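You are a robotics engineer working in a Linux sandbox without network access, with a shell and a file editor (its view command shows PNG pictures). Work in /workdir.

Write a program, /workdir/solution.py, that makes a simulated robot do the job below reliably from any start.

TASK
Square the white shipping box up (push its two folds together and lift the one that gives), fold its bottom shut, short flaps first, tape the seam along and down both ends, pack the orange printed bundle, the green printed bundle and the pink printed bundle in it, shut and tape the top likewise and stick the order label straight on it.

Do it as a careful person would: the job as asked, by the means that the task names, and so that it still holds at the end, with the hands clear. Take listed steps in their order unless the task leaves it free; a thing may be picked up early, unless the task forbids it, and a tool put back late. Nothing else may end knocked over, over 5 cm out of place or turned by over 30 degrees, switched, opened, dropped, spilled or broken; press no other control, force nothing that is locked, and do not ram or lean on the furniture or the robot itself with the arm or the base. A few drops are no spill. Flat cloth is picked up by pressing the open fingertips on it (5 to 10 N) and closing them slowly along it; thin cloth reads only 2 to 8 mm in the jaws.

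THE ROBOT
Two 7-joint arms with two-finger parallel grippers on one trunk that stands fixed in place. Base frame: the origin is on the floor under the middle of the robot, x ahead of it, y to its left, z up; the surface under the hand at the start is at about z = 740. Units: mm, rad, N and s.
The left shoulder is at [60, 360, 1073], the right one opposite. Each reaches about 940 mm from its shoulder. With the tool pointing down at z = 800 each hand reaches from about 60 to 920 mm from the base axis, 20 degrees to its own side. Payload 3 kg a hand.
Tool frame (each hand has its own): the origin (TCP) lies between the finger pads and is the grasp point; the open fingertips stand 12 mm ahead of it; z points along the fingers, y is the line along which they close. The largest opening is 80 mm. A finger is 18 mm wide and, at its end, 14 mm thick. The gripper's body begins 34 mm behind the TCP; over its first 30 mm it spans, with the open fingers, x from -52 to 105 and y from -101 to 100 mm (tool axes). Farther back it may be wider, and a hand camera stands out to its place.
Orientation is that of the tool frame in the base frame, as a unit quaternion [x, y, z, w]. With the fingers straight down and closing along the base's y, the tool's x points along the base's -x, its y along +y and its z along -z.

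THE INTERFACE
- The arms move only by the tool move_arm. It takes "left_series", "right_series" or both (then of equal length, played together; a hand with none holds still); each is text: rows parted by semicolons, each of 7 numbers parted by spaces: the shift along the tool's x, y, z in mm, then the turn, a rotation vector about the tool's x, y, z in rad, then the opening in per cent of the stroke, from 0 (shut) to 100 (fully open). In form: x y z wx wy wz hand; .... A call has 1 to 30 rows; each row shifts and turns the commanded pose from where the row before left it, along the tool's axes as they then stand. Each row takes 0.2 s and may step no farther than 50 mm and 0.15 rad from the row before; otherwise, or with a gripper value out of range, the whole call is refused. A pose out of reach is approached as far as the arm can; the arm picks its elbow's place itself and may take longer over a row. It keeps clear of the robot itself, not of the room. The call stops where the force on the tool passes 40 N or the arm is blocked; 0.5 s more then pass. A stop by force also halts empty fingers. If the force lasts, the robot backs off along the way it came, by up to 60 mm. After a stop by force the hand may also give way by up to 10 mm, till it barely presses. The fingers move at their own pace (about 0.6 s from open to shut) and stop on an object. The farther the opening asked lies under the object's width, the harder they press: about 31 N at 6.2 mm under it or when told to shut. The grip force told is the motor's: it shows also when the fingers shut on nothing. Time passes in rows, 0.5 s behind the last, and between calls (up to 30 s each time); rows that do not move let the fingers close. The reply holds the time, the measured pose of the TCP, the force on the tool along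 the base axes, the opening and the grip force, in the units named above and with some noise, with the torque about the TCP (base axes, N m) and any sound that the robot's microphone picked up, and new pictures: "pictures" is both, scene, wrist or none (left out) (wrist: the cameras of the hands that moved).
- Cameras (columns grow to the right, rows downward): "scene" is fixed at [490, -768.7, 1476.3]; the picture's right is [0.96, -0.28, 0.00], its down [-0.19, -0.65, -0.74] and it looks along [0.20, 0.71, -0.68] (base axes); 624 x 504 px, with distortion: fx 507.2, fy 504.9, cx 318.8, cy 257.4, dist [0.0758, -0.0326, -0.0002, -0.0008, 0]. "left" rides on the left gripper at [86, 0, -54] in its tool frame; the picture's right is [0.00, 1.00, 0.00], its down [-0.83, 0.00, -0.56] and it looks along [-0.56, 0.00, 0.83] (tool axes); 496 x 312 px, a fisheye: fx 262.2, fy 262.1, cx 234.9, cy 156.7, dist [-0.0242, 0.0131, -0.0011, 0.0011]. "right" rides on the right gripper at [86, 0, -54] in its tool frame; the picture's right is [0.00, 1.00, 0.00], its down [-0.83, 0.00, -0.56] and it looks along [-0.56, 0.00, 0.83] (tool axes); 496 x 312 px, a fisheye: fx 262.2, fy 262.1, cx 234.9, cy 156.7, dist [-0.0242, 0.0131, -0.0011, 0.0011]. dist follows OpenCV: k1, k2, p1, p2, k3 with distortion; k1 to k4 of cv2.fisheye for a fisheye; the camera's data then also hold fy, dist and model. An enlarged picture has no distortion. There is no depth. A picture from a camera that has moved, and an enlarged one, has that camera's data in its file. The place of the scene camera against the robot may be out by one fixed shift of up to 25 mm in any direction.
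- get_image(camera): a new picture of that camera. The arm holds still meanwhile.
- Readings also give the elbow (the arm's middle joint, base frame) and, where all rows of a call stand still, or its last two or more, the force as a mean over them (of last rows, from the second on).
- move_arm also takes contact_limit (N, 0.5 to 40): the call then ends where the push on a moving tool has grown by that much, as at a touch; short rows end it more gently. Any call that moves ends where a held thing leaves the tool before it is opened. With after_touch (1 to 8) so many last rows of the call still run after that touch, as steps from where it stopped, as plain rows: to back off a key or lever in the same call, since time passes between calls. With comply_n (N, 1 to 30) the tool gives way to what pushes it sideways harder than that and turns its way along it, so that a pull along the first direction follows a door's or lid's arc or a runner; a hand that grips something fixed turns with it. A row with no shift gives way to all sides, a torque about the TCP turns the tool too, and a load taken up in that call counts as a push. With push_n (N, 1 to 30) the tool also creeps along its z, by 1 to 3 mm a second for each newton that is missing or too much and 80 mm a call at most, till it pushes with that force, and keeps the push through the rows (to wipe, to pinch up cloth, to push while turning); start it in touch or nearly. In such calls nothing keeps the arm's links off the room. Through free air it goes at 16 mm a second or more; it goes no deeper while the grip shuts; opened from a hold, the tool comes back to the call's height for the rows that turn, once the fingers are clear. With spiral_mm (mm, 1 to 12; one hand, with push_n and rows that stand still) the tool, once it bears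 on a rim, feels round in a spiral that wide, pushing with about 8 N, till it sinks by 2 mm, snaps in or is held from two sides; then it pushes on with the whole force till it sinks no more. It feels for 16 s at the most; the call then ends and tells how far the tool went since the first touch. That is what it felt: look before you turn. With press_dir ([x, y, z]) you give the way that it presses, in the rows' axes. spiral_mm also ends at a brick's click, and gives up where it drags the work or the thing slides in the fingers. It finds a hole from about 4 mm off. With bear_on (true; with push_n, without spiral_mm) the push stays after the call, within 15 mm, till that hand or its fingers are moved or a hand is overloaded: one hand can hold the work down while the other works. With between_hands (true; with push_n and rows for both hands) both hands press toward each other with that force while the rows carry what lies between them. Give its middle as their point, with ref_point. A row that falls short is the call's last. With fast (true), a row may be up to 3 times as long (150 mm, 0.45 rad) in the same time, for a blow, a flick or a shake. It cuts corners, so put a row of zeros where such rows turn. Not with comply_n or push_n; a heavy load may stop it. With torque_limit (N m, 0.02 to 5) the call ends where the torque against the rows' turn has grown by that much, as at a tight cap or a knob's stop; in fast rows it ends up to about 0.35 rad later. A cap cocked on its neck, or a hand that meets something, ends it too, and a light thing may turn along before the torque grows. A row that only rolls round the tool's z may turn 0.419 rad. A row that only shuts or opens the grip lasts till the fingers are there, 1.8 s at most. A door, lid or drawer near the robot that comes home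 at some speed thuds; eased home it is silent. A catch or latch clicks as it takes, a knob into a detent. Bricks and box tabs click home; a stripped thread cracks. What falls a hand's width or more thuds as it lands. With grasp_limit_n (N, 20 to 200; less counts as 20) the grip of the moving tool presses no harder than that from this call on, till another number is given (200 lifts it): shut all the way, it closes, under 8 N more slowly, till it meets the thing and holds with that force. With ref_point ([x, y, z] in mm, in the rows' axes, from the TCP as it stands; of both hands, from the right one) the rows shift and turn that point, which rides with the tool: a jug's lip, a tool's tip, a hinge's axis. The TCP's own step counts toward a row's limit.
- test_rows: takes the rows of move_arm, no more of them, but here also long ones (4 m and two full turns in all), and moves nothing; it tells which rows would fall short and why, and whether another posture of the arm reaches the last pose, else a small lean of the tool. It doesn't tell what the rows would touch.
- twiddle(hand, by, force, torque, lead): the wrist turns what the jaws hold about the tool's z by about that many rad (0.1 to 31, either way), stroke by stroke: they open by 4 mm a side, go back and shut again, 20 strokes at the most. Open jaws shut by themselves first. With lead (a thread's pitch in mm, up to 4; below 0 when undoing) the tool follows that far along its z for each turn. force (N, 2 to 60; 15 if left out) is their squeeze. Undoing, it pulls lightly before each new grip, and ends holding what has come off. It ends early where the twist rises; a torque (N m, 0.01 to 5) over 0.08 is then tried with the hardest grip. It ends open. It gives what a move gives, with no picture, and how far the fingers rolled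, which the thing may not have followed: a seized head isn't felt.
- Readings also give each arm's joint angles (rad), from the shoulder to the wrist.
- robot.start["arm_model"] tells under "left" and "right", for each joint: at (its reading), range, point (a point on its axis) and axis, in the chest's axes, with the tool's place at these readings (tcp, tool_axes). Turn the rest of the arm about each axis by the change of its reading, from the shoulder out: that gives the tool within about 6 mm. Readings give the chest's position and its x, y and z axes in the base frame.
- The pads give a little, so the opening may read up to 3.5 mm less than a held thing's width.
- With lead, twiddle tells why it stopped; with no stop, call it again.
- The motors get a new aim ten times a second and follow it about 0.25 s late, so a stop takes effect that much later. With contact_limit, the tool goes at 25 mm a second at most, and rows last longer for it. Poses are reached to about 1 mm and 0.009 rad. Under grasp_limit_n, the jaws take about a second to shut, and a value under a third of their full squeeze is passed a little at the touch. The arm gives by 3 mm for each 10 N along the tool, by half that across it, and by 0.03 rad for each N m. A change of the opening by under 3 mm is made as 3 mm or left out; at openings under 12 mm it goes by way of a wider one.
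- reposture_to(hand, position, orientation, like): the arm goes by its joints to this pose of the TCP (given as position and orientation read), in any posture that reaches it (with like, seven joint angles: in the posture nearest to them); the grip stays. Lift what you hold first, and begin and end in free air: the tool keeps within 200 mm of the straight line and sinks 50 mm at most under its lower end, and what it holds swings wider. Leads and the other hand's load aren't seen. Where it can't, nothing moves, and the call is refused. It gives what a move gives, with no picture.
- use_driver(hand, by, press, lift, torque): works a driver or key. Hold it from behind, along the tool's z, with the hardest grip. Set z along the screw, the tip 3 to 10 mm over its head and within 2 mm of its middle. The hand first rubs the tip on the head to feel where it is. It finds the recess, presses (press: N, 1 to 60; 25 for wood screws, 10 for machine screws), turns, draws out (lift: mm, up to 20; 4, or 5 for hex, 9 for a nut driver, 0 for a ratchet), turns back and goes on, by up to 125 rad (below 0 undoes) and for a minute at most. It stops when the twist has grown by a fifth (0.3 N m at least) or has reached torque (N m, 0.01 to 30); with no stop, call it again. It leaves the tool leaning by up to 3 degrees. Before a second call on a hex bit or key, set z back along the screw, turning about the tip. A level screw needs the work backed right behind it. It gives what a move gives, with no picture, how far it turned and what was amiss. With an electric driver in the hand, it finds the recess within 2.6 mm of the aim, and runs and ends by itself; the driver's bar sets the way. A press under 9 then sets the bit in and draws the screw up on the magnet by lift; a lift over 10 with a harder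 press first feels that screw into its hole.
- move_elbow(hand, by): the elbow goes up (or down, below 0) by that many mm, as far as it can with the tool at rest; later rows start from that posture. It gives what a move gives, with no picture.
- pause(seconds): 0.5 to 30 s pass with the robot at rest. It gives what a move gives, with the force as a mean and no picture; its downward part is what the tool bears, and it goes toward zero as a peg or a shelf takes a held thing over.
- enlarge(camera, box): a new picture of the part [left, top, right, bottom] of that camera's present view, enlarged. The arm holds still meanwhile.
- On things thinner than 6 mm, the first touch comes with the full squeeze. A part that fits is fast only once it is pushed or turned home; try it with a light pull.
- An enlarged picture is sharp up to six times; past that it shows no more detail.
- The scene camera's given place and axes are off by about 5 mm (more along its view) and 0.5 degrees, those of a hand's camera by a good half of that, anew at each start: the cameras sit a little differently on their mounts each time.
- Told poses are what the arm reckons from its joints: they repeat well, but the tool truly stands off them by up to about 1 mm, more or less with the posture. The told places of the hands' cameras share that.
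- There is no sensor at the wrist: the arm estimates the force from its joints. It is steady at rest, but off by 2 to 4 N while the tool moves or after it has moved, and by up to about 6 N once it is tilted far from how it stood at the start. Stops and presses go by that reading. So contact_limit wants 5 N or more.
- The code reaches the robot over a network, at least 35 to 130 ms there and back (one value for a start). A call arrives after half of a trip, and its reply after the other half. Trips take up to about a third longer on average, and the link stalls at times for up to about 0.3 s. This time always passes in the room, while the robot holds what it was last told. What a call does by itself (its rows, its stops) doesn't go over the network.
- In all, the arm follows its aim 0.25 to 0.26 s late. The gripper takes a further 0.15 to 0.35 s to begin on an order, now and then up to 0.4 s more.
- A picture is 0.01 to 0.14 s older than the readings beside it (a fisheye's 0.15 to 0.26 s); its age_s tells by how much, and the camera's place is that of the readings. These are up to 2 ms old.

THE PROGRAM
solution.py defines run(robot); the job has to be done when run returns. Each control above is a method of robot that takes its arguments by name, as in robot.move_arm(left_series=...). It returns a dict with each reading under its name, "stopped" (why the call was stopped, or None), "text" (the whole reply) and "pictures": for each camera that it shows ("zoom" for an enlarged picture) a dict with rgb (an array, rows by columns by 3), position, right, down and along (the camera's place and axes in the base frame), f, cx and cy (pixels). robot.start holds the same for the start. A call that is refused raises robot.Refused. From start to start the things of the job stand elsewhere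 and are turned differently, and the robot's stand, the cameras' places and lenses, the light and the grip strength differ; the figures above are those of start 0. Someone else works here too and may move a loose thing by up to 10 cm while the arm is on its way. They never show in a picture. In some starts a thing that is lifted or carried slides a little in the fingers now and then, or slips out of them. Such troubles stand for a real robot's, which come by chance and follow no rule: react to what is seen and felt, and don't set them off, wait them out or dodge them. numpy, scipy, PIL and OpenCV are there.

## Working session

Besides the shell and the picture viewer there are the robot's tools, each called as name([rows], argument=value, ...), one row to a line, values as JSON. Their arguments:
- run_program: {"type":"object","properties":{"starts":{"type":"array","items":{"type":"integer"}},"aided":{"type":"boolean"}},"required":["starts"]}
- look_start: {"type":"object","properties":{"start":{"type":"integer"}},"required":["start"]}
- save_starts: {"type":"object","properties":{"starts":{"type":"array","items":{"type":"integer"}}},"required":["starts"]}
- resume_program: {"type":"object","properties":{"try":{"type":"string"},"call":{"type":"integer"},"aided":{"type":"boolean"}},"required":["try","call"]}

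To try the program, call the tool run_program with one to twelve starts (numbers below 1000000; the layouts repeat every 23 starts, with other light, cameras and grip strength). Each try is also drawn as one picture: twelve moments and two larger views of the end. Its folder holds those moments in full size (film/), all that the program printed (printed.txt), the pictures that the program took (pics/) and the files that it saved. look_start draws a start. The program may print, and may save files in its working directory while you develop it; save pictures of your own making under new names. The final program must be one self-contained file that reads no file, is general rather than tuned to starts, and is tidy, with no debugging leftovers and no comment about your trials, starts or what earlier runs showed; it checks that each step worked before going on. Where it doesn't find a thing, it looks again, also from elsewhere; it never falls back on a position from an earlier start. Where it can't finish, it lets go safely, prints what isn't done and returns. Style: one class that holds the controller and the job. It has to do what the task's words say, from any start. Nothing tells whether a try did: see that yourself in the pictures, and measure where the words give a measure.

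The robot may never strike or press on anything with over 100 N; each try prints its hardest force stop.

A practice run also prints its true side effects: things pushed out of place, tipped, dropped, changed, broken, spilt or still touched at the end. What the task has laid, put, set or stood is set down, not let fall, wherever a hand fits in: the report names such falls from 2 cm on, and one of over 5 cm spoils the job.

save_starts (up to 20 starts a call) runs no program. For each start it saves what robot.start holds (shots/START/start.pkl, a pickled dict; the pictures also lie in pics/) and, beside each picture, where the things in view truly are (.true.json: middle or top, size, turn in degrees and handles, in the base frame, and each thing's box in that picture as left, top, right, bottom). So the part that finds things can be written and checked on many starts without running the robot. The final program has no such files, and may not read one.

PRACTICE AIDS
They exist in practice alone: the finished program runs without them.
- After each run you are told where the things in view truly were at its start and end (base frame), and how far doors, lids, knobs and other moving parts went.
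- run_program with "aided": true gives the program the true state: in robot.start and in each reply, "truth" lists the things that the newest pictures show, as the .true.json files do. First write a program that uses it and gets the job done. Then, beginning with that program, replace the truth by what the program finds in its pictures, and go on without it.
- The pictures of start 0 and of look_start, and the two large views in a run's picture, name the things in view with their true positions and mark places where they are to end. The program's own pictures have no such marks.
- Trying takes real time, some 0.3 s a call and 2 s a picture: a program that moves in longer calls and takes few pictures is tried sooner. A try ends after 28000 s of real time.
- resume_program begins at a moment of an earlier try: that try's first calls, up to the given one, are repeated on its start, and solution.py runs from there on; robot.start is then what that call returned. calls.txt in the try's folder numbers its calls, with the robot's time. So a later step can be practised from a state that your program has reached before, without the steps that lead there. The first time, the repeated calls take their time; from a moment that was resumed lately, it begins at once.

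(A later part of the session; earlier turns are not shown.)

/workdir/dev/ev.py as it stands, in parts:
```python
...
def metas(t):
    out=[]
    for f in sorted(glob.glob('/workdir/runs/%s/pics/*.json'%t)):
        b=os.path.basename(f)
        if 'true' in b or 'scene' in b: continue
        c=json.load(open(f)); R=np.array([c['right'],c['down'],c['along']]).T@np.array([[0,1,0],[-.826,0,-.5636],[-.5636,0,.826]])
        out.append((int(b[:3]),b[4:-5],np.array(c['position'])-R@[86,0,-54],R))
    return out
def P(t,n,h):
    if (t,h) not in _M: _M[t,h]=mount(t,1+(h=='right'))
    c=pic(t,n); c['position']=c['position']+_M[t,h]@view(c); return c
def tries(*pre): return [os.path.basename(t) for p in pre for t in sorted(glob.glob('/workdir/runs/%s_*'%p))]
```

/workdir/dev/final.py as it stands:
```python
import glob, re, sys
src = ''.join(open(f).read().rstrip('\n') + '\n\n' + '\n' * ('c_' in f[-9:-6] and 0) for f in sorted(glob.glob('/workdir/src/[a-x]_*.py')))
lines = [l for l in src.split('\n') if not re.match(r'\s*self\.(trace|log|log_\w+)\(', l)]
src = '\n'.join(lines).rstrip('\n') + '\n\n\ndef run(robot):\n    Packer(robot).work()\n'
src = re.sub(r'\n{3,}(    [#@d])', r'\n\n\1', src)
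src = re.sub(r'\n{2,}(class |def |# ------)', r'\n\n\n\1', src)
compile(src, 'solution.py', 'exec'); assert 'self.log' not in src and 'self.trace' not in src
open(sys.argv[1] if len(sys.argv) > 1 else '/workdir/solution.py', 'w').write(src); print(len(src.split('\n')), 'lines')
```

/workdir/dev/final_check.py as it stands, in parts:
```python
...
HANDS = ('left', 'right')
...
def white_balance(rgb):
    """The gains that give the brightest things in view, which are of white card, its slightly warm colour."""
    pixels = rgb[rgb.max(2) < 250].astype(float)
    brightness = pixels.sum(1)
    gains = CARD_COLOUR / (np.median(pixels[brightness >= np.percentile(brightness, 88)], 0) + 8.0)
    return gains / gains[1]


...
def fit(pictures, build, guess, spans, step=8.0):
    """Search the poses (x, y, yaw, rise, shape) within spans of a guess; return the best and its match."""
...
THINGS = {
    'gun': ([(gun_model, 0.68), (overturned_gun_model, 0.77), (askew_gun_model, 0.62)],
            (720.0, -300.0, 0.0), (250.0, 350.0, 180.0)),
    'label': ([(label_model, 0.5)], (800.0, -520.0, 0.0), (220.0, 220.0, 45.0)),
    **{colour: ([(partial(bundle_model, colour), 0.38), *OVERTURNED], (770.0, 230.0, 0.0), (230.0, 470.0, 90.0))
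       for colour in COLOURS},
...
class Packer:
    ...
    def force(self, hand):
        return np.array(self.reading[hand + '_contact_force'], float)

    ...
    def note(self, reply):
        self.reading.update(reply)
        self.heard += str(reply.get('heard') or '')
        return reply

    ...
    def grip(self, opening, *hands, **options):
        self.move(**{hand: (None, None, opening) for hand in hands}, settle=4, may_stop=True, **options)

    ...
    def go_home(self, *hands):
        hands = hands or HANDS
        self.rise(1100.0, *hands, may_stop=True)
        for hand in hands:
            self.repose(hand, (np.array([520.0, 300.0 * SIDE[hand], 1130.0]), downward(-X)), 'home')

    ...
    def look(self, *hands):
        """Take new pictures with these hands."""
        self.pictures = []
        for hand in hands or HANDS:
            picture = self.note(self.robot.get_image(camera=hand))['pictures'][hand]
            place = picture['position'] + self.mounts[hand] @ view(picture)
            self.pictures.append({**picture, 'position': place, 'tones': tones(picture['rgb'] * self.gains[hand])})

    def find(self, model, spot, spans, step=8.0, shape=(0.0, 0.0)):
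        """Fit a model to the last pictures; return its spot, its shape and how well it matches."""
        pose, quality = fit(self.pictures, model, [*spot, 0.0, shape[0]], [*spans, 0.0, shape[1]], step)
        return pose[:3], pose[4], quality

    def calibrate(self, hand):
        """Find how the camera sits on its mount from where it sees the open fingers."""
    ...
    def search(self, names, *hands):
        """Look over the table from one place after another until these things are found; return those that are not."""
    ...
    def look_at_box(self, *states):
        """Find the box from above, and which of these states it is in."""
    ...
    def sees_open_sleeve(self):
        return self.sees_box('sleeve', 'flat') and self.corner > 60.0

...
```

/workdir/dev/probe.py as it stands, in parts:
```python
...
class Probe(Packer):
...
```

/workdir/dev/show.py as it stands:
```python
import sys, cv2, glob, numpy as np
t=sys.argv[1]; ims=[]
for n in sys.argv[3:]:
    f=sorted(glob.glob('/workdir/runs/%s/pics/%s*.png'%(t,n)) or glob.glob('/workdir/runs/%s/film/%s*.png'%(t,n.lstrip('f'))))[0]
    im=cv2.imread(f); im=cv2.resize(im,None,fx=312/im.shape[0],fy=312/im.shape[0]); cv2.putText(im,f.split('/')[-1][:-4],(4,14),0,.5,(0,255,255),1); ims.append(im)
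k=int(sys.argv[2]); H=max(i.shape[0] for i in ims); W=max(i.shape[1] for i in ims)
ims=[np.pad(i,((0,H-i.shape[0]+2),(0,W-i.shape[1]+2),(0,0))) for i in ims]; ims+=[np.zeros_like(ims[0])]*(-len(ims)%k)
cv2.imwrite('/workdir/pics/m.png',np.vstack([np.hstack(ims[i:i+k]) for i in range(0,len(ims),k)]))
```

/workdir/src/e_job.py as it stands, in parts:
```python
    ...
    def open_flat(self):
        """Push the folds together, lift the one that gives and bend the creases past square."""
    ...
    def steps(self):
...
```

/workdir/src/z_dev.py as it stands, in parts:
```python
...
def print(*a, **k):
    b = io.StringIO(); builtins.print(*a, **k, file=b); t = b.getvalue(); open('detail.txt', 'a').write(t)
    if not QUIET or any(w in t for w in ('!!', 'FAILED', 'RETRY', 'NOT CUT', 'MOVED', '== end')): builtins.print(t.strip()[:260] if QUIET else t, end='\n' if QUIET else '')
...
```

View /workdir/runs/147_start248/film.png

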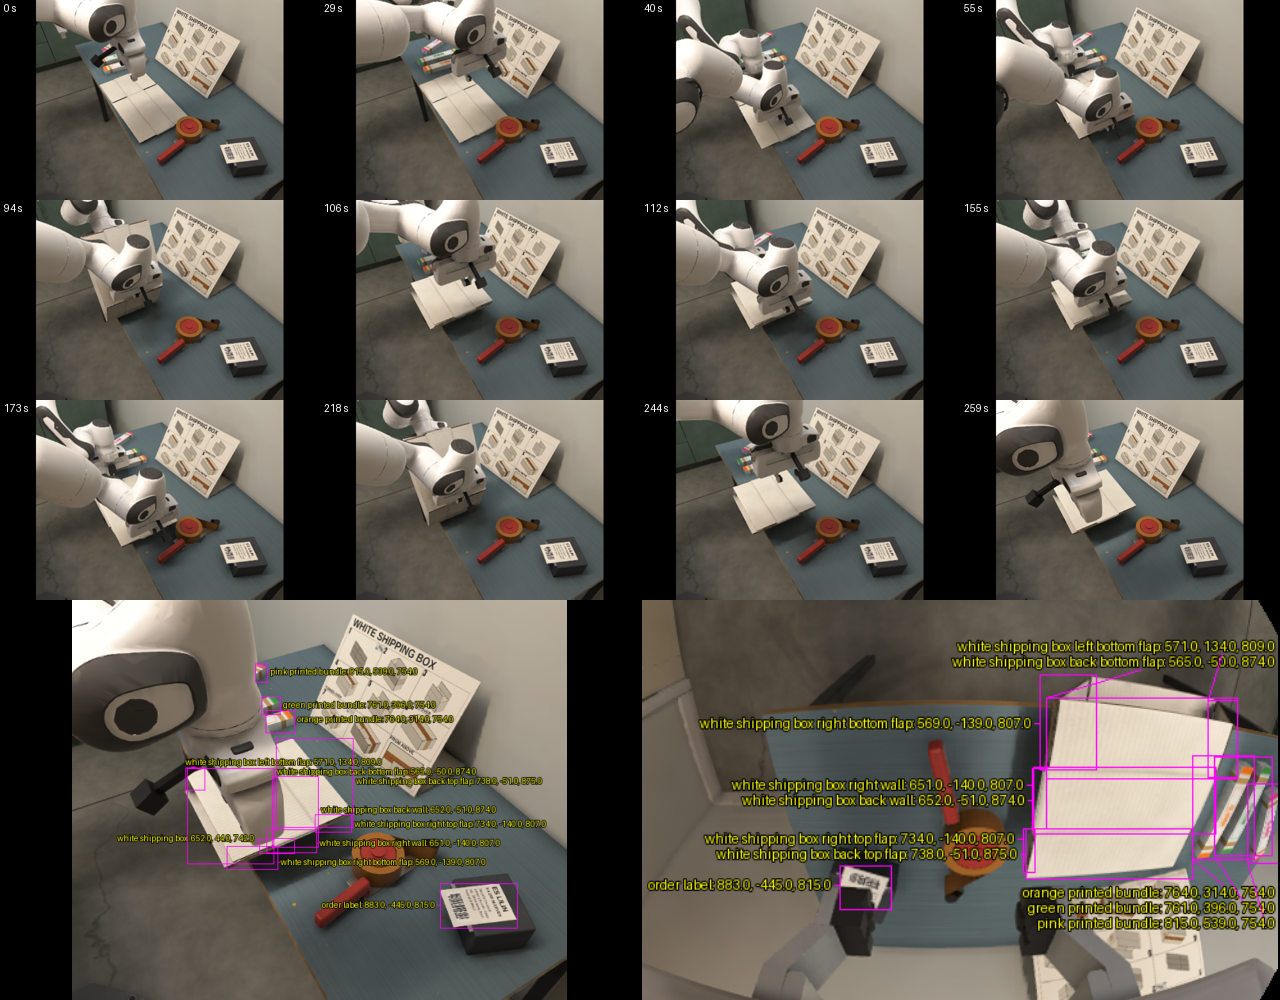

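```bash
cd /workdir/dev; cat ev.py; grep -n "def sleeve_model" -A22 ../src/b_vision.py; grep -n "^def fit" -B32 -A42 ../src/b_vision.py; sed -n '/def stand_up/,/^    def [a-z_]*(self/p' ../src/e_job.py; python3 show.py 147_start248 2 044 045 062 063
```

```text
from lib import *
import os
def mount(t,n):
    c=pic(t,n); R=np.array([c['right'],c['down'],c['along']]).T@np.array([[0,1,0],[-.826,0,-.5636],[-.5636,0,.826]])
    return calib(c,c['position']-R@[86,0,-54],R,79.9)[0]
_M={}
def metas(t):
    out=[]
    for f in sorted(glob.glob('/workdir/runs/%s/pics/*.json'%t)):
        b=os.path.basename(f)
        if 'true' in b or 'scene' in b: continue
        c=json.load(open(f)); R=np.array([c['right'],c['down'],c['along']]).T@np.array([[0,1,0],[-.826,0,-.5636],[-.5636,0,.826]])
        out.append((int(b[:3]),b[4:-5],np.array(c['position'])-R@[86,0,-54],R))
    return out
def P(t,n,h):
    if (t,h) not in _M: _M[t,h]=mount(t,1+(h=='right'))
    c=pic(t,n); c['position']=c['position']+_M[t,h]@view(c); return c
def tries(*pre): return [os.path.basename(t) for p in pre for t in sorted(glob.glob('/workdir/runs/%s_*'%p))]
139:def sleeve_model(corner):
140-    """The top wall of the sleeve as it lies, and the end wall that leans away from the left hand."""
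141-    slope, half = cos(corner) * X + sin(corner) * Z, (FLAP + DEEP / 2) * Y
142-    foot = (TABLE + 2 * CARD) * Z - (LONG + WIDE * cos(corner)) / 2 * X
143-    return (outline('light', LONG / 2, half[1], foot[2] + WIDE * slope[2], 12, (WIDE / 2 * slope[0], 0.0))
144-            + [edge('light', foot + side * half, foot + side * half + WIDE * slope, -side * Y, 6) for side in (-1, 1)]
145-            + [edge('light', foot - half, foot + half, slope, 8)])
146-
147-
148-def rims(height, corner, short):
149-    """The brown cut edges of flaps that stand upright."""
150-    across = (WIDE + CARD) / 2 * np.array([cos(corner), sin(corner), 0.0])
151-    pairs = [(side * across, 131.0 * X) for side in (-1, 1)]
152-    if short:
153-        pairs += [(end * 136.0 * X, 0.94 * across) for end in (-1, 1)]
154-    return [edge('rim', height * Z + middle - half, height * Z + middle + half, count=14) for middle, half in pairs]
155-
156-
157-def upturned_model(corner):
158-    return rims(CREASES['bottom'][1] + FLAP, corner, True)
159-
160-
161-def half_shut_model(_):
39-
40-
41-def sample(picture, tone, points, spread=0):
42-    """A tone at points (rows, columns, 3), its peaks widened by spread pixels; NaN out of view."""
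43-    maps = picture['tones']
44-    if spread and (tone, spread) not in maps:
45-        widened = cv2.dilate(maps[tone], np.ones((2 * spread - 1,) * 2))
46-        maps[tone, spread] = cv2.GaussianBlur(widened, (0, 0), spread / 2)
47-    columns, rows = project(picture, points)
48-    return cv2.remap(maps[tone, spread] if spread else maps[tone], columns.astype(np.float32), rows.astype(np.float32),
49-                     cv2.INTER_LINEAR, borderMode=cv2.BORDER_CONSTANT, borderValue=np.nan)
50-
51-
52-def match(pictures, model, poses, width):
53-    """How well a model fits, from 0 to 1, at each pose (x, y, yaw, rise), to within width."""
54-    def placed(points):
55-        cosine, sine = cos(poses[:, 2:3]), sin(poses[:, 2:3])
56-        return np.stack([poses[:, :1] + cosine * points[:, 0] - sine * points[:, 1],
57-                         poses[:, 1:2] + sine * points[:, 0] + cosine * points[:, 1], poses[:, 3:4] + points[:, 2]], -1)
58-
59-    total = seen = 0.0
60-    for tone, points, inward in model:
61-        spots = [placed(points)] if inward is None else [placed(points + side * width * inward) for side in (1, -1)]
62-        for picture in pictures:
63-            if inward is None:
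64-                level = sample(picture, tone, spots[0], max(1, round(width)))
65-            else:
66-                level = sample(picture, tone, spots[0]) - sample(picture, tone, spots[1])
67-            total, seen = total + np.nansum(np.tanh(level), 1), seen + np.isfinite(level).sum(1)
68-    return total / np.maximum(seen, sum(len(points) for _, points, _ in model))
69-
70-
71:def fit(pictures, build, guess, spans, step=8.0):
72-    """Search the poses (x, y, yaw, rise, shape) within spans of a guess; return the best and its match."""
73-    size = max(np.hypot(*points[:, :2].T).max() for _, points, _ in build(guess[4]))
74-    scale = np.array([1.0, 1.0, 70.0 / size, 1.0, 0.5])
75-
76-    def grid(centre, counts, pace):
77-        lines = [value + pace * unit_step * np.arange(-count, count + 1)
78-                 for value, count, unit_step in zip(centre, counts, scale)]
79-        return np.stack(np.meshgrid(*lines), -1).reshape(-1, 5)
80-
81-    def scores(poses, width):
82-        result = np.zeros(len(poses))
83-        for shape in np.unique(poses[:, 4]):
84-            same = np.flatnonzero(poses[:, 4] == shape)
85-            for part in np.array_split(same, len(same) // 2000 + 1):
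86-                result[part] = match(pictures, build(shape), poses[part].astype(np.float32), width)
87-        return result
88-
89-    poses = grid(guess, np.round(np.array(spans) / scale / step).astype(int), step)
90-    rough, found = scores(poses, 0.9 * step), []
91-    for _ in range(4):
92-        pose = poses[np.argmax(rough)]
93-        rough[np.abs((poses - pose) / scale).max(1) < 2.1 * step] = -1.0
94-        for pace, width in (step / 2, 0.7 * step), (step / 4, 0.4 * step), (step / 8, step / 4), (step / 20, step / 4):
95-            for _ in range(6):
96-                near = grid(pose, np.sign(spans).astype(int), pace)
97-                before, pose = pose, near[np.argmax(scores(near, width))]
98-                if np.allclose(before, pose):
99-                    break
100-        found.append((pose, scores(pose[None], 0.4 * step)[0]))
101-    return max(found, key=lambda each: each[1])
102-
103-
104-def edge(tone, start, end, inward=None, count=10):
105-    return tone, np.linspace(start, end, 2 * count + 1)[1::2], None if inward is None else unit(inward)
106-
107-
108-def sides(tone, half_long, half_wide, height, count, middle=(0.0, 0.0)):
109-    """The two edges along x of a level rectangle."""
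110-    middles = {side: np.array([*middle, height]) + side * half_wide * Y for side in (-1, 1)}
111-    return [edge(tone, at - half_long * X, at + half_long * X, -side * Y, count) for side, at in middles.items()]
112-
113-
    def stand_up(self):
        """Take the lying sleeve between both hands and stand it on its top flaps."""
        centre, u, n = axes(self.box)
        start = centre + 80.0 * (1 / sin(self.corner) - 1) * cos(self.corner) * u
        goal = np.array([self.table_edge + 97.0, np.clip(-10.0, centre[1] - 60.0, centre[1] + 60.0), self.box[2]])
        end = axes(goal)[0] + 32.0 * n

        def on_end(hand, part, apart, lift=0.0):
            height = 129.0 * sin(90 * part) + 112.0 * cos(90 * part) + 12.0 * min(1, 8 * part, 8 * (1 - part))
            middle = start + (end - start) * part + (TABLE + 2.0 + height + lift) * Z
            return self.clamp(middle - SIDE[hand] * apart * u, -SIDE[hand] * u, -u, 90 * part - 60, 25.0)

        for hand in HANDS:
            self.rise(1100.0, hand)
            self.repose(hand, on_end(hand, 0, 260.0, 270.0), 'tip')
        self.both(on_end, [(0, 200.0, 60.0), (0, 180.0)], step=30.0)
        self.trace('near')
        for apart in 144.0, 139.0, 135.0, 132.0, 129.0:
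            self.both(on_end, [(0, apart)], step=4.0, settle=1)
            if max(np.linalg.norm(self.force(hand)) for hand in HANDS) > 27.0:
                break
        self.log('squeezed', apart, self.force('left'))
        self.trace('clamped')
        self.put_down = self.unclamp
        if apart > 132.0:
            raise RuntimeError('the sleeve jams between the hands')
        self.both(on_end, [(part, apart) for part in np.linspace(0, 1, 17)], settle=1)
        self.put_down = None
        self.trace('up')
        self.both(on_end, [(1, 165.0)], step=4.0)
        self.both(on_end, [(1, 240.0, 150.0)])
        self.box = goal
        self.go_home()

    def on_long_flap(self, hand, spot, corner, height, opening):
```

View /workdir/pics/m.png

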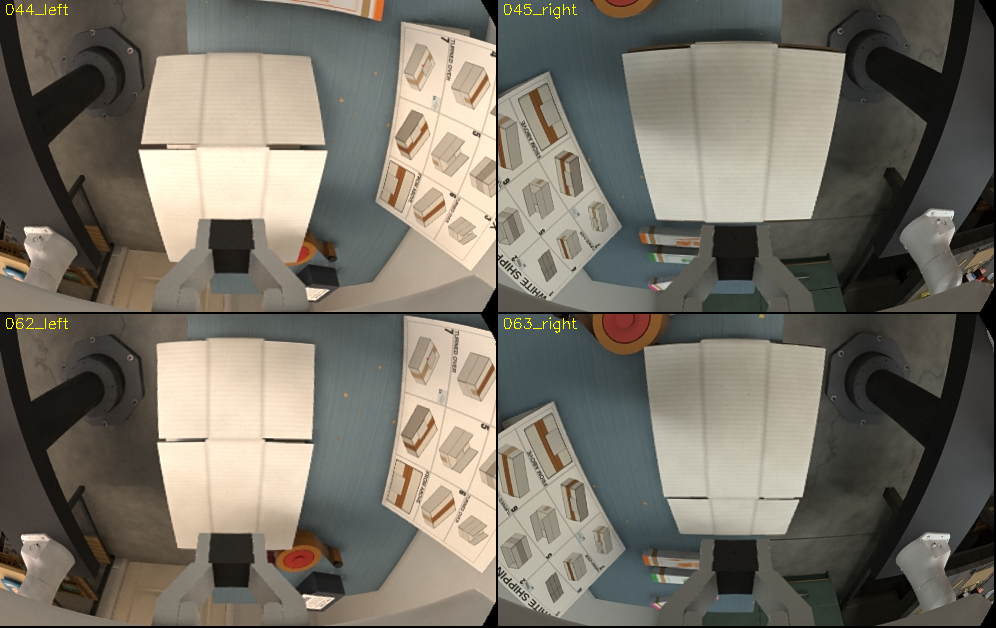

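```bash
cd /workdir/dev; head -30 lib.py; cat > k25.py <<'E'
from ev import *
from multiprocessing import Pool
def one(a):
    t,n=a
    M={k:(h,p) for k,h,p,R in metas(t)}
    ps=[P(t,n,'left'),P(t,n+1,'right')]
    c=(M[n][1]+M[n+1][1])/2
    yaw=np.degrees(np.arctan2(*(M[n+1][1]-M[n][1])[1::-1]))
    pose,q=fit(ps,sleeve_model,[c[0],c[1],yaw,0,60],[60,60,8,0,40],10)
    return t,n,pose.round(1),round(q,2),round(M[n][1][2])
jobs=[]
for t in tries('146','147','129'):
    m=[(k,h,p) for k,h,p,R in metas(t) if h=='left' and k>25]
    ks=[k for k,h,p in m if abs(p[2]-1100)<6 and k<100]
    jobs+=[(t,k) for k in (ks[:4] if '248' in t else ks[:1])]
with Pool(4) as p:
    for r in p.map(one,jobs): print(*r)
E
time python3 k25.py
```

```text
import glob, pickle, json, time, sys
src=''.join(open(f).read() for f in sorted(glob.glob('/workdir/src/[a-x]_*.py')))
exec(compile(src,'src','exec'))
np.set_printoptions(precision=2, suppress=True, linewidth=200)
def shot(i):
    s=pickle.load(open(f'/workdir/shots/{i}/start.pkl','rb')); T={}
    for cam in ('scene','left','right'):
        j=json.load(open(f'/workdir/shots/{i}/pics/000_{cam}.true.json'))
        for t in (j if isinstance(j,list) else j['things']): T[t['name']]=t
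    return s,T
def ortho(c, spot, z, hu, hn, k=2., tone=None):
    o,u,n=axes(spot,z)
    a=np.arange(-hu,hu,1/k); b=np.arange(hn,-hn,-1/k)
    P=o+a[None,:,None]*u+b[:,None,None]*n
    x,y=project(c,P)
    return cv2.remap(c['rgb'] if tone is None else c['tones'][tone],x.astype(np.float32),y.astype(np.float32),cv2.INTER_CUBIC)
def load(f): return pickle.load(open(sorted(glob.glob('/workdir/runs/'+f))[0],'rb'))
def ticks(im,k=2.):
    im=np.ascontiguousarray(im[:,:,::-1]); h,w=im.shape[:2]
    for a in range(-300,301,10):
        L=12 if a%50==0 else 5
        cv2.line(im,(int(w/2+a*k),0),(int(w/2+a*k),L),(0,255,255),1); cv2.line(im,(0,int(h/2+a*k)),(L,int(h/2+a*k)),(0,255,255),1)
    cv2.drawMarker(im,(w//2,h//2),(0,255,255),cv2.MARKER_CROSS,8)
    return im
def mont(ims,k,out='/workdir/pics/m.png'):
    H=max(i.shape[0] for i in ims); W=max(i.shape[1] for i in ims)
    ims=[np.pad(i,((0,H-i.shape[0]+2),(0,W-i.shape[1]+2),(0,0))) for i in ims]; ims+=[np.zeros_like(ims[0])]*(-len(ims)%k)
    cv2.imwrite(out,np.vstack([np.hstack(ims[i:i+k]) for i in range(0,len(ims),k)]))
def prep(c, off=None):
    c=dict(c); c['tones']=tones(c['rgb']); c['position']=np.array(c['position'],float)
146_start230 44 [602.7 -28.6 -90.4   0.   64.8] 0.7 1101
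146_start231 44 [ 604.7 -145.2  -90.3    0.    78.8] 0.67 1101
146_start232 44 [603.5 -15.  -90.3   0.   74.5] 0.66 1102
146_start233 44 [605.6 -46.  -90.3   0.   73.8] 0.68 1101
146_start234 44 [604.8  46.3 -90.4   0.   64.8] 0.73 1103
146_start235 44 [657.3 -34.5 -88.9   0.   65. ] 0.7 1100
146_start236 44 [656.4 -26.9 -90.4   0.   64.8] 0.7 1102
146_start237 44 [655.6  28.1 -90.4   0.   64.1] 0.7 1103
146_start238 44 [607.4  -3.9 -90.7   0.   77.9] 0.67 1102
146_start239 44 [605.3 -20.4 -90.4   0.   62.9] 0.71 1101
147_start225 44 [652.5  39.  -89.8   0.   62.8] 0.69 1102
147_start240 54 [605.2  24.1 -90.6   0.   73.1] 0.69 1102
147_start241 44 [607.  -24.9 -90.4   0.   53. ] 0.76 1101
147_start242 44 [654.4 -56.3 -89.7   0.   65. ] 0.74 1100
147_start243 44 [606.8 -72.7 -90.1   0.   64.4] 0.69 1101
147_start244 44 [656.6 -72.  -90.5   0.   64.1] 0.68 1102
147_start245 44 [605.1 -70.8 -90.2   0.   63.8] 0.72 1101
147_start246 44 [ 654.8 -138.3  -90.4    0.    65.4] 0.73 1102
147_start247 44 [654.8 -77.4 -90.1   0.   64.1] 0.75 1100
147_start248 44 [653.7  26.  -89.8   0.   54. ] 0.74 1100
147_start248 62 [654.    6.4 -90.2   0.   17.8] 0.85 1101
147_start248 80 [652.8  -2.8 -90.3   0.   54.8] 0.74 1101
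147_start248 90 [653.3  -4.  -90.5   0.   53.5] 0.73 1101
147_start249 44 [654.5 -63.7 -89.8   0.   73.8] 0.7 1100
129_start220 43 [606.5 -78.4 -90.2   0.   63.8] 0.7 1101
129_start221 43 [653.9 -66.3 -90.4   0.   74.1] 0.69 1100
129_start222 43 [604.9 -72.1 -90.    0.   63.5] 0.74 1101
129_start223 43 [ 654.5 -138.7  -89.9    0.    64.1] 0.73 1102
129_start224 43 [656.8 -83.8 -88.9   0.   75.6] 0.67 1101
129_start225 43 [651.5  39.8 -90.3   0.   63.2] 0.68 1102
129_start226 42 [654.6 -60.4 -89.6   0.   64. ] 0.7 1101
129_start227 44 [606.5  65.3 -89.9   0.   78.4] 0.71 1100
129_start228 43 [654.9  41.1 -90.    0.   76.2] 0.69 1102
129_start229 44 [604.4  -0.1 -90.    0.   63.8] 0.67 1101
real	0m12.894s
user	0m22.648s
sys	0m0.469s
```

```bash
cd /workdir/dev; cat probe.py; cat p1.py | head -50; sed -n '/def on_long_flap/,/def place_for_box/p' ../src/e_job.py; cat > k26.py <<'E'
from ev import *
from multiprocessing import Pool
def one(a):
    t,n,model,sh,span=a
    M={k:(h,p) for k,h,p,R in metas(t)}
    ps=[P(t,n,'left'),P(t,n+1,'right')]
    c=(M[n][1]+M[n+1][1])/2
    yaw=np.degrees(np.arctan2(*(M[n+1][1]-M[n][1])[1::-1]))
    pose,q=fit(ps,globals()[model],[c[0],c[1],yaw,0,sh],[60,60,12,0,span],10)
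    return t,n,pose.round(1),round(q,2)
jobs=[]
for t in tries('146','147'):
    m=[(k,h,p) for k,h,p,R in metas(t) if h=='left' and k>25]
    jobs+=[(t,k,'sleeve_model',60,40) for k,h,p in m if abs(p[2]-1100)<6 and 55<k<100 and '241' in t]
    jobs+=[(t,k,'upturned_model',85,30) for k,h,p in m if abs(p[2]-1170)<6 and k<100][:1]
with Pool(4) as p:
    for r in p.map(one,jobs): print(*r)
E
python3 k26.py
```

```text
import sys
body=open(sys.argv[1]).read()
import subprocess; subprocess.run(['python3','/workdir/dev/final.py','/workdir/dev/final_check.py'],stdout=subprocess.DEVNULL,cwd='/workdir')
src=open('/workdir/dev/final_check.py').read()
src=src[:src.index('def run(robot):')]
open('/workdir/solution.py','w').write(src+'''
np.set_printoptions(precision=1, suppress=True, linewidth=200)
class Probe(Packer):
    k=0
    def tell(s,tag=''):
        r=s.robot.get_image(camera='scene'); s.k+=1
        cv2.imwrite('s%02d.png'%s.k, r['pictures']['scene']['rgb'][:,:,::-1])
        print(s.k,tag,s.pose('right')[0].round(),'w%.1f'%s.width('right'),s.force('right'),np.array(s.reading['right_joint angles']),s.heard,[(t['centre'],t['yaw'],t['tilt'],t['foot_top_z']) for t in r.get('truth',[]) if 'gun' in t['name']]); s.heard=''
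'''+body)
import traceback
class Q(Probe):
    log=''
    def note(s,r):
        if r.get('stopped') and 'press' not in [f.name for f in traceback.extract_stack()]:
            s.log+=' [STOP %s %s]'%(r['stopped'][11:17]+r['stopped'][-40:],[f.name+':%d'%f.lineno for f in traceback.extract_stack()[-3:-2]])
        for t in r.get('truth') or []:
            if 'gun' in t['name']: s.true=(t['centre'],t['yaw'],t['tilt'])
        return super().note(r)
    def look_at(s,name,h):
        s.true=None
        try: super().look_at(name,h)
        finally: s.log+=' |%s'%(s.true,)
        s.log+=' %s%s'%(s.seen_as[name].__name__[:3],s.things[name].round())
    def drag(s,name,hand,press,shift):
        s.log+=' drag%s'%shift[:2].round(); super().drag(name,hand,press,shift)

S={220:([630,-372,3],[773,-515,0],[653,-73,-12],533),222:([630,-372,3],[773,-515,0],[654,-70,-14],533),223:([803,-424,-4],[768,-615,20],[682,-78,-16],551),
   224:([696,-400,11],[785,-551,5],[690,-69,-15],558),227:([637,-229,-3],[896,-387,-27],[654,39,-11],526)}
def run(robot):
    p=Q(robot); p.note(robot.pause(seconds=0.5)); p.aim={h:p.pose(h) for h in HANDS}; p.opening={'left':0.,'right':70.}
    g,l,b,p.table_edge=S[min({349.9:220,344.0:222,406.3:223,527.5:224,371.5:227}.items(),key=lambda e:abs(e[0]-robot.start['time']))[1]]; p.gun_taken=True
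    p.gun_place=np.array(g,float); p.things={'gun':p.gun_place,'label':np.array(l,float)}; p.box=np.array(b,float)
    p.go_home('right')
    try: print(p.grip_gun())
    except RuntimeError as e: print('ERR',e)
    print(p.log[:900]); p.tell()
    def on_long_flap(self, hand, spot, corner, height, opening):
        """The waypoint for pinching a long flap of the upturned box from above."""
        centre, u, n = axes(spot, height)
        across = sin(corner) * n + cos(corner) * u
        point = centre + SIDE[hand] * ((WIDE + CARD) / 2 * across - 90.0 * u)
        return point, downward(-SIDE[hand] * u, 10.0), opening

    def take_long_flaps(self, corner):
        spot = self.box
        self.move(*(shifted(self.aim[hand], (1040.0 - self.aim[hand][0][2]) * Z) for hand in HANDS))
        self.travel(1040.0, *(self.on_long_flap(hand, spot, corner, 1040.0, 50.0) for hand in HANDS))
        self.both(self.on_long_flap, [(spot, corner, 1010.0, 50.0)])
        self.both(self.on_long_flap, [(spot, corner, 974.0, 50.0)], step=5.0, contact_limit=12)
        self.grip(0.0, *HANDS)
        self.trace('pinched')
        if min(map(self.width, HANDS)) < 0.8:
            raise RuntimeError('the long flaps are not in the fingers')
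        self.both(self.on_long_flap, [(spot, corner, 984.0, 0.0)], step=5.0)

    def leave_long_flaps(self):
        self.move(*(shifted(self.aim[hand], -10.0 * Z) for hand in HANDS), step=5.0, settle=1)
        self.grip(60.0, *HANDS)
        self.rise(1040.0, step=25.0)

    def square(self):
        """Shear the standing box by its long flaps until it stays square by itself."""
        def shear(*corners):
            self.both(self.on_long_flap, [(self.box, corner, 984.0, 0.0) for corner in np.linspace(*corners, 8)],
                      step=8.0, settle=1)

        for attempt in range(4):
            if abs(self.corner - 90.0) < 3.0:
                return
            farthest = 132.0 if attempt and self.corner < 90.0 else self.corner
            self.take_long_flaps(self.corner)
            shear(self.corner, farthest)
            self.keep_bent(30 if attempt else 1)
            shear(farthest, 90.0)
            self.leave_long_flaps()
            self.look_at_box('upturned')
        raise RuntimeError('the box does not stay square')

    # ------------------------------------------------------------ folding

    def fold_short_bottom(self):
        """Press both short flaps far into the upturned box, so that they stay shut."""
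        self.square()
        centre, u, n = axes(self.box, CREASES['bottom'][0])

        def on_flap(hand, inward, up):
            point = centre - SIDE[hand] * (LONG / 2 - inward + 40.0) * u + up * Z
            return point + TIP * Z, downward(-n), 100.0

        self.travel(1040.0, *(on_flap(hand, -26, 50) for hand in HANDS))
        self.both(on_flap, [(-26, 50)])
        self.both(on_flap, [(8, 45), (20, 25), (22, 0), (19, -20), (15, -36)], step=6.0, settle=1)
        self.trace('fold')
        self.keep_bent(30)
        self.both(on_flap, [(22, 0), (20, 60), (10, 150)], step=12.0)

    def place_for_box(self):
146_start230 68 [622.6 -11.  -90.1   0.   90. ] 0.74
146_start231 68 [627.9 -86.1 -89.9   0.   89.8] 0.7
146_start232 68 [622.9  -9.4 -90.1   0.   91.8] 0.64
146_start233 68 [624.6 -13.1 -90.5   0.   87.5] 0.57
146_start234 68 [624.1  -9.7 -90.4   0.   91.1] 0.66
146_start235 68 [675.3 -13.5 -89.1   0.   88.4] 0.66
146_start236 68 [674.6  -8.6 -89.9   0.   91.4] 0.61
146_start237 68 [675.4  -7.8 -90.    0.   92.4] 0.7
146_start238 68 [628.3 -10.8 -90.6   0.   90. ] 0.73
146_start239 68 [624.7 -15.  -89.9   0.   89.4] 0.64
147_start225 68 [671.3  -5.2 -90.4   0.   90.4] 0.64
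147_start240 77 [625.1  -8.9 -90.7   0.   93.1] 0.69
147_start241 62 [607.3 -47.9 -90.5   0.   64.5] 0.73
147_start241 85 [625.9  -9.2 -90.6   0.   90.4] 0.75
147_start242 68 [671.9 -11.5 -89.5   0.   89.4] 0.75
147_start243 68 [626.3 -12.  -90.1   0.   90.6] 0.63
147_start244 68 [676.  -12.6 -89.9   0.   88. ] 0.63
147_start245 68 [624.2 -10.9 -89.7   0.   89.5] 0.73
147_start246 68 [674.7 -79.1 -90.6   0.   90.4] 0.66
147_start247 68 [675.9 -17.  -90.2   0.   89.4] 0.69
147_start249 68 [674.7  -7.7 -90.    0.   92.1] 0.62
```

```bash
cd /workdir/dev; cat > p1.py <<'E'
def run(robot):
    p=Probe(robot); p.note(robot.pause(seconds=0.5)); p.aim={h:p.pose(h) for h in HANDS}; p.opening={'left':0.,'right':0.}
    box=np.array([*((p.pose('left')[0]+p.pose('right')[0])/2)[:2],-90.])
    p.grip(100.,*HANDS)
    for h in HANDS: p.calibrate(h)
    p.go_home(); p.look(); p.gains={h:white_balance(c['rgb']) for h,c in zip(HANDS,p.pictures)}
    print(p.search(list(THINGS),*HANDS)); p.gun_place=p.things['gun']
    p.table_edge=p.find(table_model,(550.,0.,0.),(90.,0.,0.))[0][0]; p.grip(0.,*HANDS)
    p.box=box; p.state='sleeve'; p.look_at_box('sleeve'); print(p.table_edge,p.box,p.corner)
    both=p.both
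    def spy(w,st,**o):
        r=both(w,st,**o)
        if w.__name__=='on_end': print(st[-1],p.force('left'),p.force('right'))
        return r
    p.both=spy
    for name,step in p.steps()[2:5]:
        try: step()
        except RuntimeError as e: print('ERR',name,e); return
        print(name,p.box,p.corner)
E
python3 probe.py p1.py; python3 show.py 147_start240 3 126 131 141 152 162 165; sed -n 108,150p ../runs/147_start240/calls.txt | awk '{printf "%s:%s:%s ", $1,$2,substr($4,1,4)}'
```

```text
108:315.9:move 109:321.9:move 110:324.0:move 111:325.1:move 112:326.6:move 113:328.8:move 114:330.9:move 115:334.5:move 116:334.5:get_ 117:339.3:move 118:345.3:move 119:347.4:move 120:348.6:move 121:349.9:move 122:352.1:move 123:354.2:move 124:357.8:move 125:357.8:get_ 126:362.6:move 127:368.6:move 128:370.7:move 129:371.8:move 130:373.0:move 131:375.1:move 132:377.3:move 133:380.8:move 134:380.8:get_ 135:383.0:move 136:384.2:move 137:384.2:get_ 138:387.0:move 139:388.9:move 140:391.1:move 141:393.0:move 142:399.6:move 143:406.3:move 144:408.4:move 145:410.6:move 146:412.6:move 147:414.0:move 148:415.9:move 149:417.5:move 150:420.4:move 
```

View /workdir/pics/m.png

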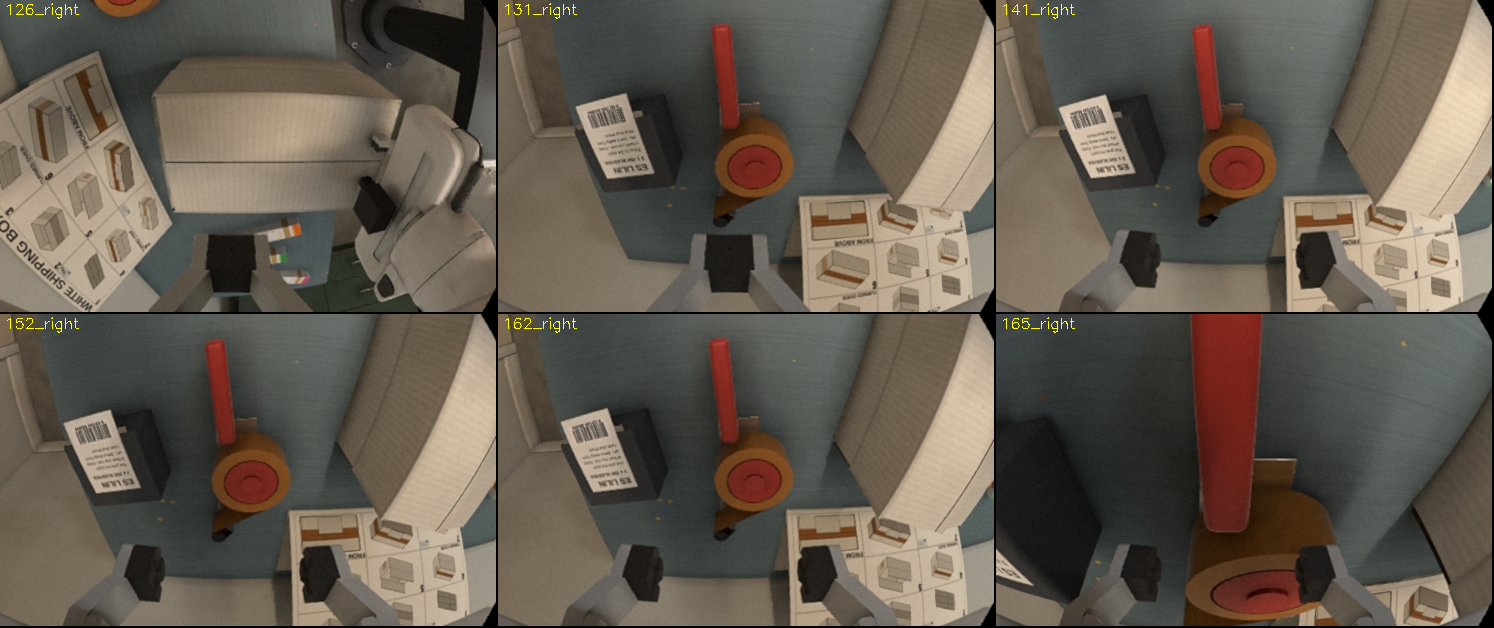

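resume_program(try="147_start248", call=35)

```text
start 248: the program ran to its end; ended at 284 s after 86 calls; force stops 0; side effects: none; picture: runs/148_start248/film.png
truly, at the start (base frame, mm): white shipping box middle [712.0, 105.0, 742.0], turned -87.0 degrees; orange printed bundle middle [764.0, 314.0, 754.0], turned -2.0 degrees; white shipping box inside top [673.0, 103.0, 823.0], turned -87.0 degrees; green printed bundle middle [761.0, 396.0, 754.0], turned -1.0 degrees; pink printed bundle middle [815.0, 539.0, 754.0], turned 26.0 degrees; order label middle [883.0, -445.0, 815.0], turned -112.0 degrees; white shipping box back bottom flap middle [635.0, -60.0, 751.0], turned to 0.0 degrees (shut 90.0, open 0.0); white shipping box right bottom flap middle [642.0, -114.0, 745.0], turned to -0.0 degrees (shut 90.0, open 0.0); white shipping box back wall middle [721.0, -55.0, 751.0], turned to 178.0 degrees (shut 90.0, open 0.0); white shipping box right wall middle [725.0, -110.0, 745.0], turned to 2.0 degrees (shut 90.0, open 0.0); white shipping box left bottom flap middle [627.0, 155.0, 748.0], turned to 0.0 degrees (shut 90.0, open 0.0); white shipping box back top flap middle [808.0, -50.0, 751.0], turned to 0.0 degrees (shut 90.0, open 0.0); red tape gun middle [772.0, -263.0, 769.0], turned 11.0 degrees; white shipping box front bottom flap middle [626.0, 100.0, 742.0], turned to 0.0 degrees (shut 90.0, open 0.0); white shipping box left wall middle [709.0, 160.0, 748.0], turned to 2.0 degrees (shut 90.0, open 0.0); white shipping box front top flap middle [798.0, 110.0, 742.0], turned to 0.0 degrees (shut 90.0, open 0.0)
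truly, at the end (base frame, mm): white shipping box middle [652.0, 111.0, 742.0], turned -85.0 degrees; orange printed bundle middle [764.0, 314.0, 754.0], turned -2.0 degrees; green printed bundle middle [761.0, 396.0, 754.0], turned -1.0 degrees; pink printed bundle middle [815.0, 539.0, 754.0], turned 26.0 degrees; order label middle [883.0, -445.0, 815.0], turned -112.0 degrees; white shipping box back wall middle [660.0, 18.0, 875.0], turned to 126.0 degrees (shut 90.0, open 0.0); white shipping box back bottom flap middle [574.0, 10.0, 875.0], turned to 0.0 degrees (shut 90.0, open 0.0); white shipping box back top flap middle [746.0, 26.0, 875.0], turned to 0.0 degrees (shut 90.0, open 0.0); white shipping box left wall middle [644.0, 201.0, 810.0], turned to 54.0 degrees (shut 90.0, open 0.0); white shipping box right wall middle [669.0, -71.0, 807.0], turned to 54.0 degrees (shut 90.0, open 0.0); white shipping box left top flap middle [726.0, 208.0, 810.0], turned to 0.0 degrees (shut 90.0, open 0.0); white shipping box left bottom flap middle [561.0, 193.0, 810.0], turned to 0.0 degrees (shut 90.0, open 0.0); white shipping box right bottom flap middle [587.0, -79.0, 807.0], turned to -0.0 degrees (shut 90.0, open 0.0); white shipping box right top flap middle [751.0, -64.0, 807.0], turned to -0.0 degrees (shut 90.0, open 0.0); red tape gun middle [772.0, -263.0, 769.0], turned 11.0 degrees; white shipping box front top flap middle [738.0, 119.0, 742.0], turned to 0.1 degrees (shut 90.0, open 0.0)
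truly, parts that move: white shipping box back bottom flap turns from 90 (shut) to 0 (open) degrees: 0 at the start, 0 to 0 on the way, 0 at the end; white shipping box right bottom flap turns from 90 (shut) to 0 (open) degrees: -0 at the start, -0 to -0 on the way, -0 at the end; white shipping box back wall turns from 90 (shut) to 0 (open) degrees: 178 at the start, 45 to 178 on the way, 126 at the end; white shipping box right wall turns from 90 (shut) to 0 (open) degrees: 2 at the start, 2 to 135 on the way, 54 at the end; white shipping box left bottom flap turns from 90 (shut) to 0 (open) degrees: 0 at the start, 0 to 0 on the way, 0 at the end; white shipping box back top flap turns from 90 (shut) to 0 (open) degrees: 0 at the start, 0 to 0 on the way, 0 at the end; white shipping box front bottom flap turns from 90 (shut) to 0 (open) degrees: 0 at the start, 0 to 0.1 on the way, 0.1 at the end; white shipping box left wall turns from 90 (shut) to 0 (open) degrees: 2 at the start, 2 to 135 on the way, 54 at the end
[]
578.6 [654.3  26.8 -89.7] 54.0
(0, 180.0) [-0.8  2.3  4.3] [1.9 1.2 3.4]
(0, 144.0) [-3.8 18.1  6.2] [  1.1 -10.9   7.6]
(0, 139.0) [-4.5 24.   5.8] [  3.6 -17.6  11. ]
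(0, 135.0) [-5.6 29.5  8.7] [  4.3 -21.7  12.3]
(0, 180.0) [0.5 1.3 2.6] [1.1 2.4 3.9]
(0, 144.0) [-0.3 20.5  5.3] [  5.2 -13.    6.8]
(0, 139.0) [-1.8 26.5  6.7] [  4.2 -17.    8.6]
(0, 180.0) [1.9 0.  2.1] [1.5 2.1 4.2]
(0, 144.0) [-1.8 17.6  3.6] [  2.9 -11.5   9. ]
(0, 139.0) [-2.9 23.4  6. ] [  1.1 -16.9  11.9]
(0, 135.0) [-4.3 28.9  7.3] [  2.5 -20.5  11.6]
(0, 180.0) [-0.2  0.1  2.9] [1.  2.6 2.3]
(0, 144.0) [-2.7 18.1  4.6] [  2.1 -11.    8.8]
(0, 139.0) [-4.3 23.2  4.8] [  5.4 -17.9   9.3]
(0, 135.0) [-4.  29.1  6.4] [  4.2 -21.4  10. ]
ERR stand it bottom up the sleeve jams between the hands
```

```bash
cd /workdir/dev; cat > open_common.py <<'E'
def setup(robot):
    p=Probe(robot); p.note(robot.pause(seconds=0.5)); p.aim={h:p.pose(h) for h in HANDS}; p.opening={'left':0.,'right':0.}
    p.box=np.array([*((p.pose('left')[0]+p.pose('right')[0])/2)[:2],-90.]); p.state='sleeve'; p.table_edge=p.box[0]-76
    p.look_at_box('sleeve'); print(p.box,p.corner)
    both=p.both; p.ims=[]
    def spy(w,st,**o):
        if w.__name__!='on_fold' or not p.spying: return both(w,st,**o)
        for s in st:
            r=both(w,[s],**o); print(np.round(s),p.force('left'),p.force('right'),(p.pose('left')[0]-p.aim['left'][0]))
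            if len(p.ims)<12:
                c=robot.enlarge(camera='scene',box=[110,60,390,290])['pictures']['zoom']['rgb']; p.ims.append(cv2.resize(c[:,:,::-1],(340,280)))
        return r
    p.both=spy; p.spying=False
    return p
def sheet(p):
    ims=p.ims+[p.ims[0]*0]*(-len(p.ims)%4); cv2.imwrite('sheet.png',np.vstack([np.hstack(ims[i:i+4]) for i in range(0,len(ims),4)]))
E
(cat open_common.py; cat <<'E'
def run(robot):
    p=setup(robot); p.spying=True
    try: p.open_flat(); print(p.sees_open_sleeve(),p.corner)
    except RuntimeError as e: print('ERR',e)
    sheet(p)
E
) > p1.py; python3 probe.py p1.py
```

```text
(no output)
```

resume_program(try="147_start248", call=35)

```text
start 248: the program ran to its end; ended at 178 s after 39 calls; force stops 0; side effects: none; picture: runs/149_start248/film.png
truly, at the start (base frame, mm): white shipping box middle [712.0, 105.0, 742.0], turned -87.0 degrees; orange printed bundle middle [764.0, 314.0, 754.0], turned -2.0 degrees; white shipping box inside top [673.0, 103.0, 823.0], turned -87.0 degrees; green printed bundle middle [761.0, 396.0, 754.0], turned -1.0 degrees; pink printed bundle middle [815.0, 539.0, 754.0], turned 26.0 degrees; order label middle [883.0, -445.0, 815.0], turned -112.0 degrees; white shipping box back bottom flap middle [635.0, -60.0, 751.0], turned to 0.0 degrees (shut 90.0, open 0.0); white shipping box right bottom flap middle [642.0, -114.0, 745.0], turned to -0.0 degrees (shut 90.0, open 0.0); white shipping box back wall middle [721.0, -55.0, 751.0], turned to 178.0 degrees (shut 90.0, open 0.0); white shipping box right wall middle [725.0, -110.0, 745.0], turned to 2.0 degrees (shut 90.0, open 0.0); white shipping box left bottom flap middle [627.0, 155.0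, 748.0], turned to 0.0 degrees (shut 90.0, open 0.0); white shipping box back top flap middle [808.0, -50.0, 751.0], turned to 0.0 degrees (shut 90.0, open 0.0); red tape gun middle [772.0, -263.0, 769.0], turned 11.0 degrees; white shipping box front bottom flap middle [626.0, 100.0, 742.0], turned to 0.0 degrees (shut 90.0, open 0.0); white shipping box left wall middle [709.0, 160.0, 748.0], turned to 2.0 degrees (shut 90.0, open 0.0); white shipping box front top flap middle [798.0, 110.0, 742.0], turned to 0.0 degrees (shut 90.0, open 0.0)
truly, at the end (base frame, mm): white shipping box middle [653.0, 36.0, 742.0], turned -90.0 degrees; orange printed bundle middle [764.0, 314.0, 754.0], turned -2.0 degrees; green printed bundle middle [761.0, 396.0, 754.0], turned -1.0 degrees; pink printed bundle middle [815.0, 539.0, 754.0], turned 26.0 degrees; order label middle [883.0, -445.0, 815.0], turned -112.0 degrees; white shipping box back wall middle [653.0, -34.0, 889.0], turned to 116.2 degrees (shut 90.0, open 0.0); white shipping box back top flap middle [740.0, -34.0, 889.0], turned to 0.0 degrees (shut 90.0, open 0.0); white shipping box back bottom flap middle [567.0, -34.0, 889.0], turned to 0.0 degrees (shut 90.0, open 0.0); white shipping box left wall middle [653.0, 138.0, 816.0], turned to 63.8 degrees (shut 90.0, open 0.0); white shipping box right wall middle [654.0, -135.0, 815.0], turned to 63.8 degrees (shut 90.0, open 0.0); white shipping box left bottom flap middle [571.0, 138.0, 816.0], turned to 0.0 degrees (shut 90.0, open 0.0); white shipping box right top flap middle [736.0, -135.0, 815.0], turned to -0.0 degrees (shut 90.0, open 0.0); white shipping box right bottom flap middle [571.0, -135.0, 815.0], turned to -0.0 degrees (shut 90.0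, open 0.0); white shipping box left top flap middle [736.0, 138.0, 816.0], turned to 0.0 degrees (shut 90.0, open 0.0); red tape gun middle [772.0, -263.0, 769.0], turned 11.0 degrees; white shipping box front bottom flap middle [567.0, 36.0, 742.0], turned to 0.1 degrees (shut 90.0, open 0.0)
truly, parts that move: white shipping box back bottom flap turns from 90 (shut) to 0 (open) degrees: 0 at the start, 0 to 0 on the way, 0 at the end; white shipping box right bottom flap turns from 90 (shut) to 0 (open) degrees: -0 at the start, -0 to -0 on the way, -0 at the end; white shipping box back wall turns from 90 (shut) to 0 (open) degrees: 178 at the start, 45 to 178 on the way, 116.2 at the end; white shipping box right wall turns from 90 (shut) to 0 (open) degrees: 2 at the start, 2 to 135 on the way, 63.8 at the end; white shipping box left bottom flap turns from 90 (shut) to 0 (open) degrees: 0 at the start, 0 to 0 on the way, 0 at the end; white shipping box back top flap turns from 90 (shut) to 0 (open) degrees: 0 at the start, 0 to 0 on the way, 0 at the end; white shipping box front bottom flap turns from 90 (shut) to 0 (open) degrees: 0 at the start, 0 to 0.1 on the way, 0.1 at the end; white shipping box left wall turns from 90 (shut) to 0 (open) degrees: 2 at the start, 2 to 135 on the way, 63.8 at the end
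[652.3  24.9 -89.6] 52.75
[  0.  53.  -9.   0.   0. 173.] [-1.   1.   2.3] [0.  1.3 0.8] [-0.6  0.6 -0.4]
[ 0. 53. -9.  0.  0. 30.] [-1.2  1.2  1.4] [1.2 0.1 1.5] [-0.4  0.6  0.9]
[ 0. 53. -9.] [-2.5 -0.7  7.4] [0.7 0.5 1.6] [-0.5  0.6  2.4]
[ 0. 53. 10.] [-2.6 17.3  3.1] [ -4.9 -18.   16.4] [-0.3  8.6 -0.5]
[ 0. 53. 10.] [-2.6 17.2  3.6] [ -4.  -17.4  15.8] [-0.3  8.5 -0.5]
[25 45  3 10 10] [1.3 5.9 3.5] [ 1.7 -6.   6.7] [-0.   2.6  0. ]
[35 55  3 20 25] [-0.6  6.3  7.2] [-0.7 -2.9  6.2] [0.3 3.3 1.8]
[42 65  3 28 35] [-0.9  7.7  6.7] [ 0.  -2.2  4.8] [-0.1  2.6  2.3]
[46 74  3 35 35] [-0.7  4.6  4. ] [ 1.1 -2.6  5.3] [-0.6  0.7  0.3]
[50 80  3 40 35] [-0.7 -0.4  2.5] [ 1.1 -2.4  8.2] [-1.5 -0.2 -0.1]
[55 87  3 47 35] [-2.6 17.3  8.9] [  0.4 -17.4  -1.8] [2.1 9.1 3.3]
[49 84  2 41 35] [-0.5  7.1 13.6] [ 0.4 -1.3  3.4] [1.7 4.5 4. ]
[42 81  2 35 35] [-0.3  6.6 11.3] [ 0.6 -1.7  4.6] [0.4 3.7 3.7]
[30 77  2 28 35] [-0.5  7.5  8.3] [-0.5 -1.9  5.6] [0.8 4.6 2.1]
[20 73  2 20 35] [-1.1  6.1  4.8] [-1.2 -4.3  7.9] [0.1 3.7 1.4]
[10 69  2 12 35] [ 0.1 12.3  5.3] [ -1.2 -10.2   9.1] [0.9 5.9 1.5]
[ 1 65  2  8 35] [-0.2 12.4  2.4] [-1.3 -8.8  9.9] [ 0.3  6.  -0.4]
True 63.125
```

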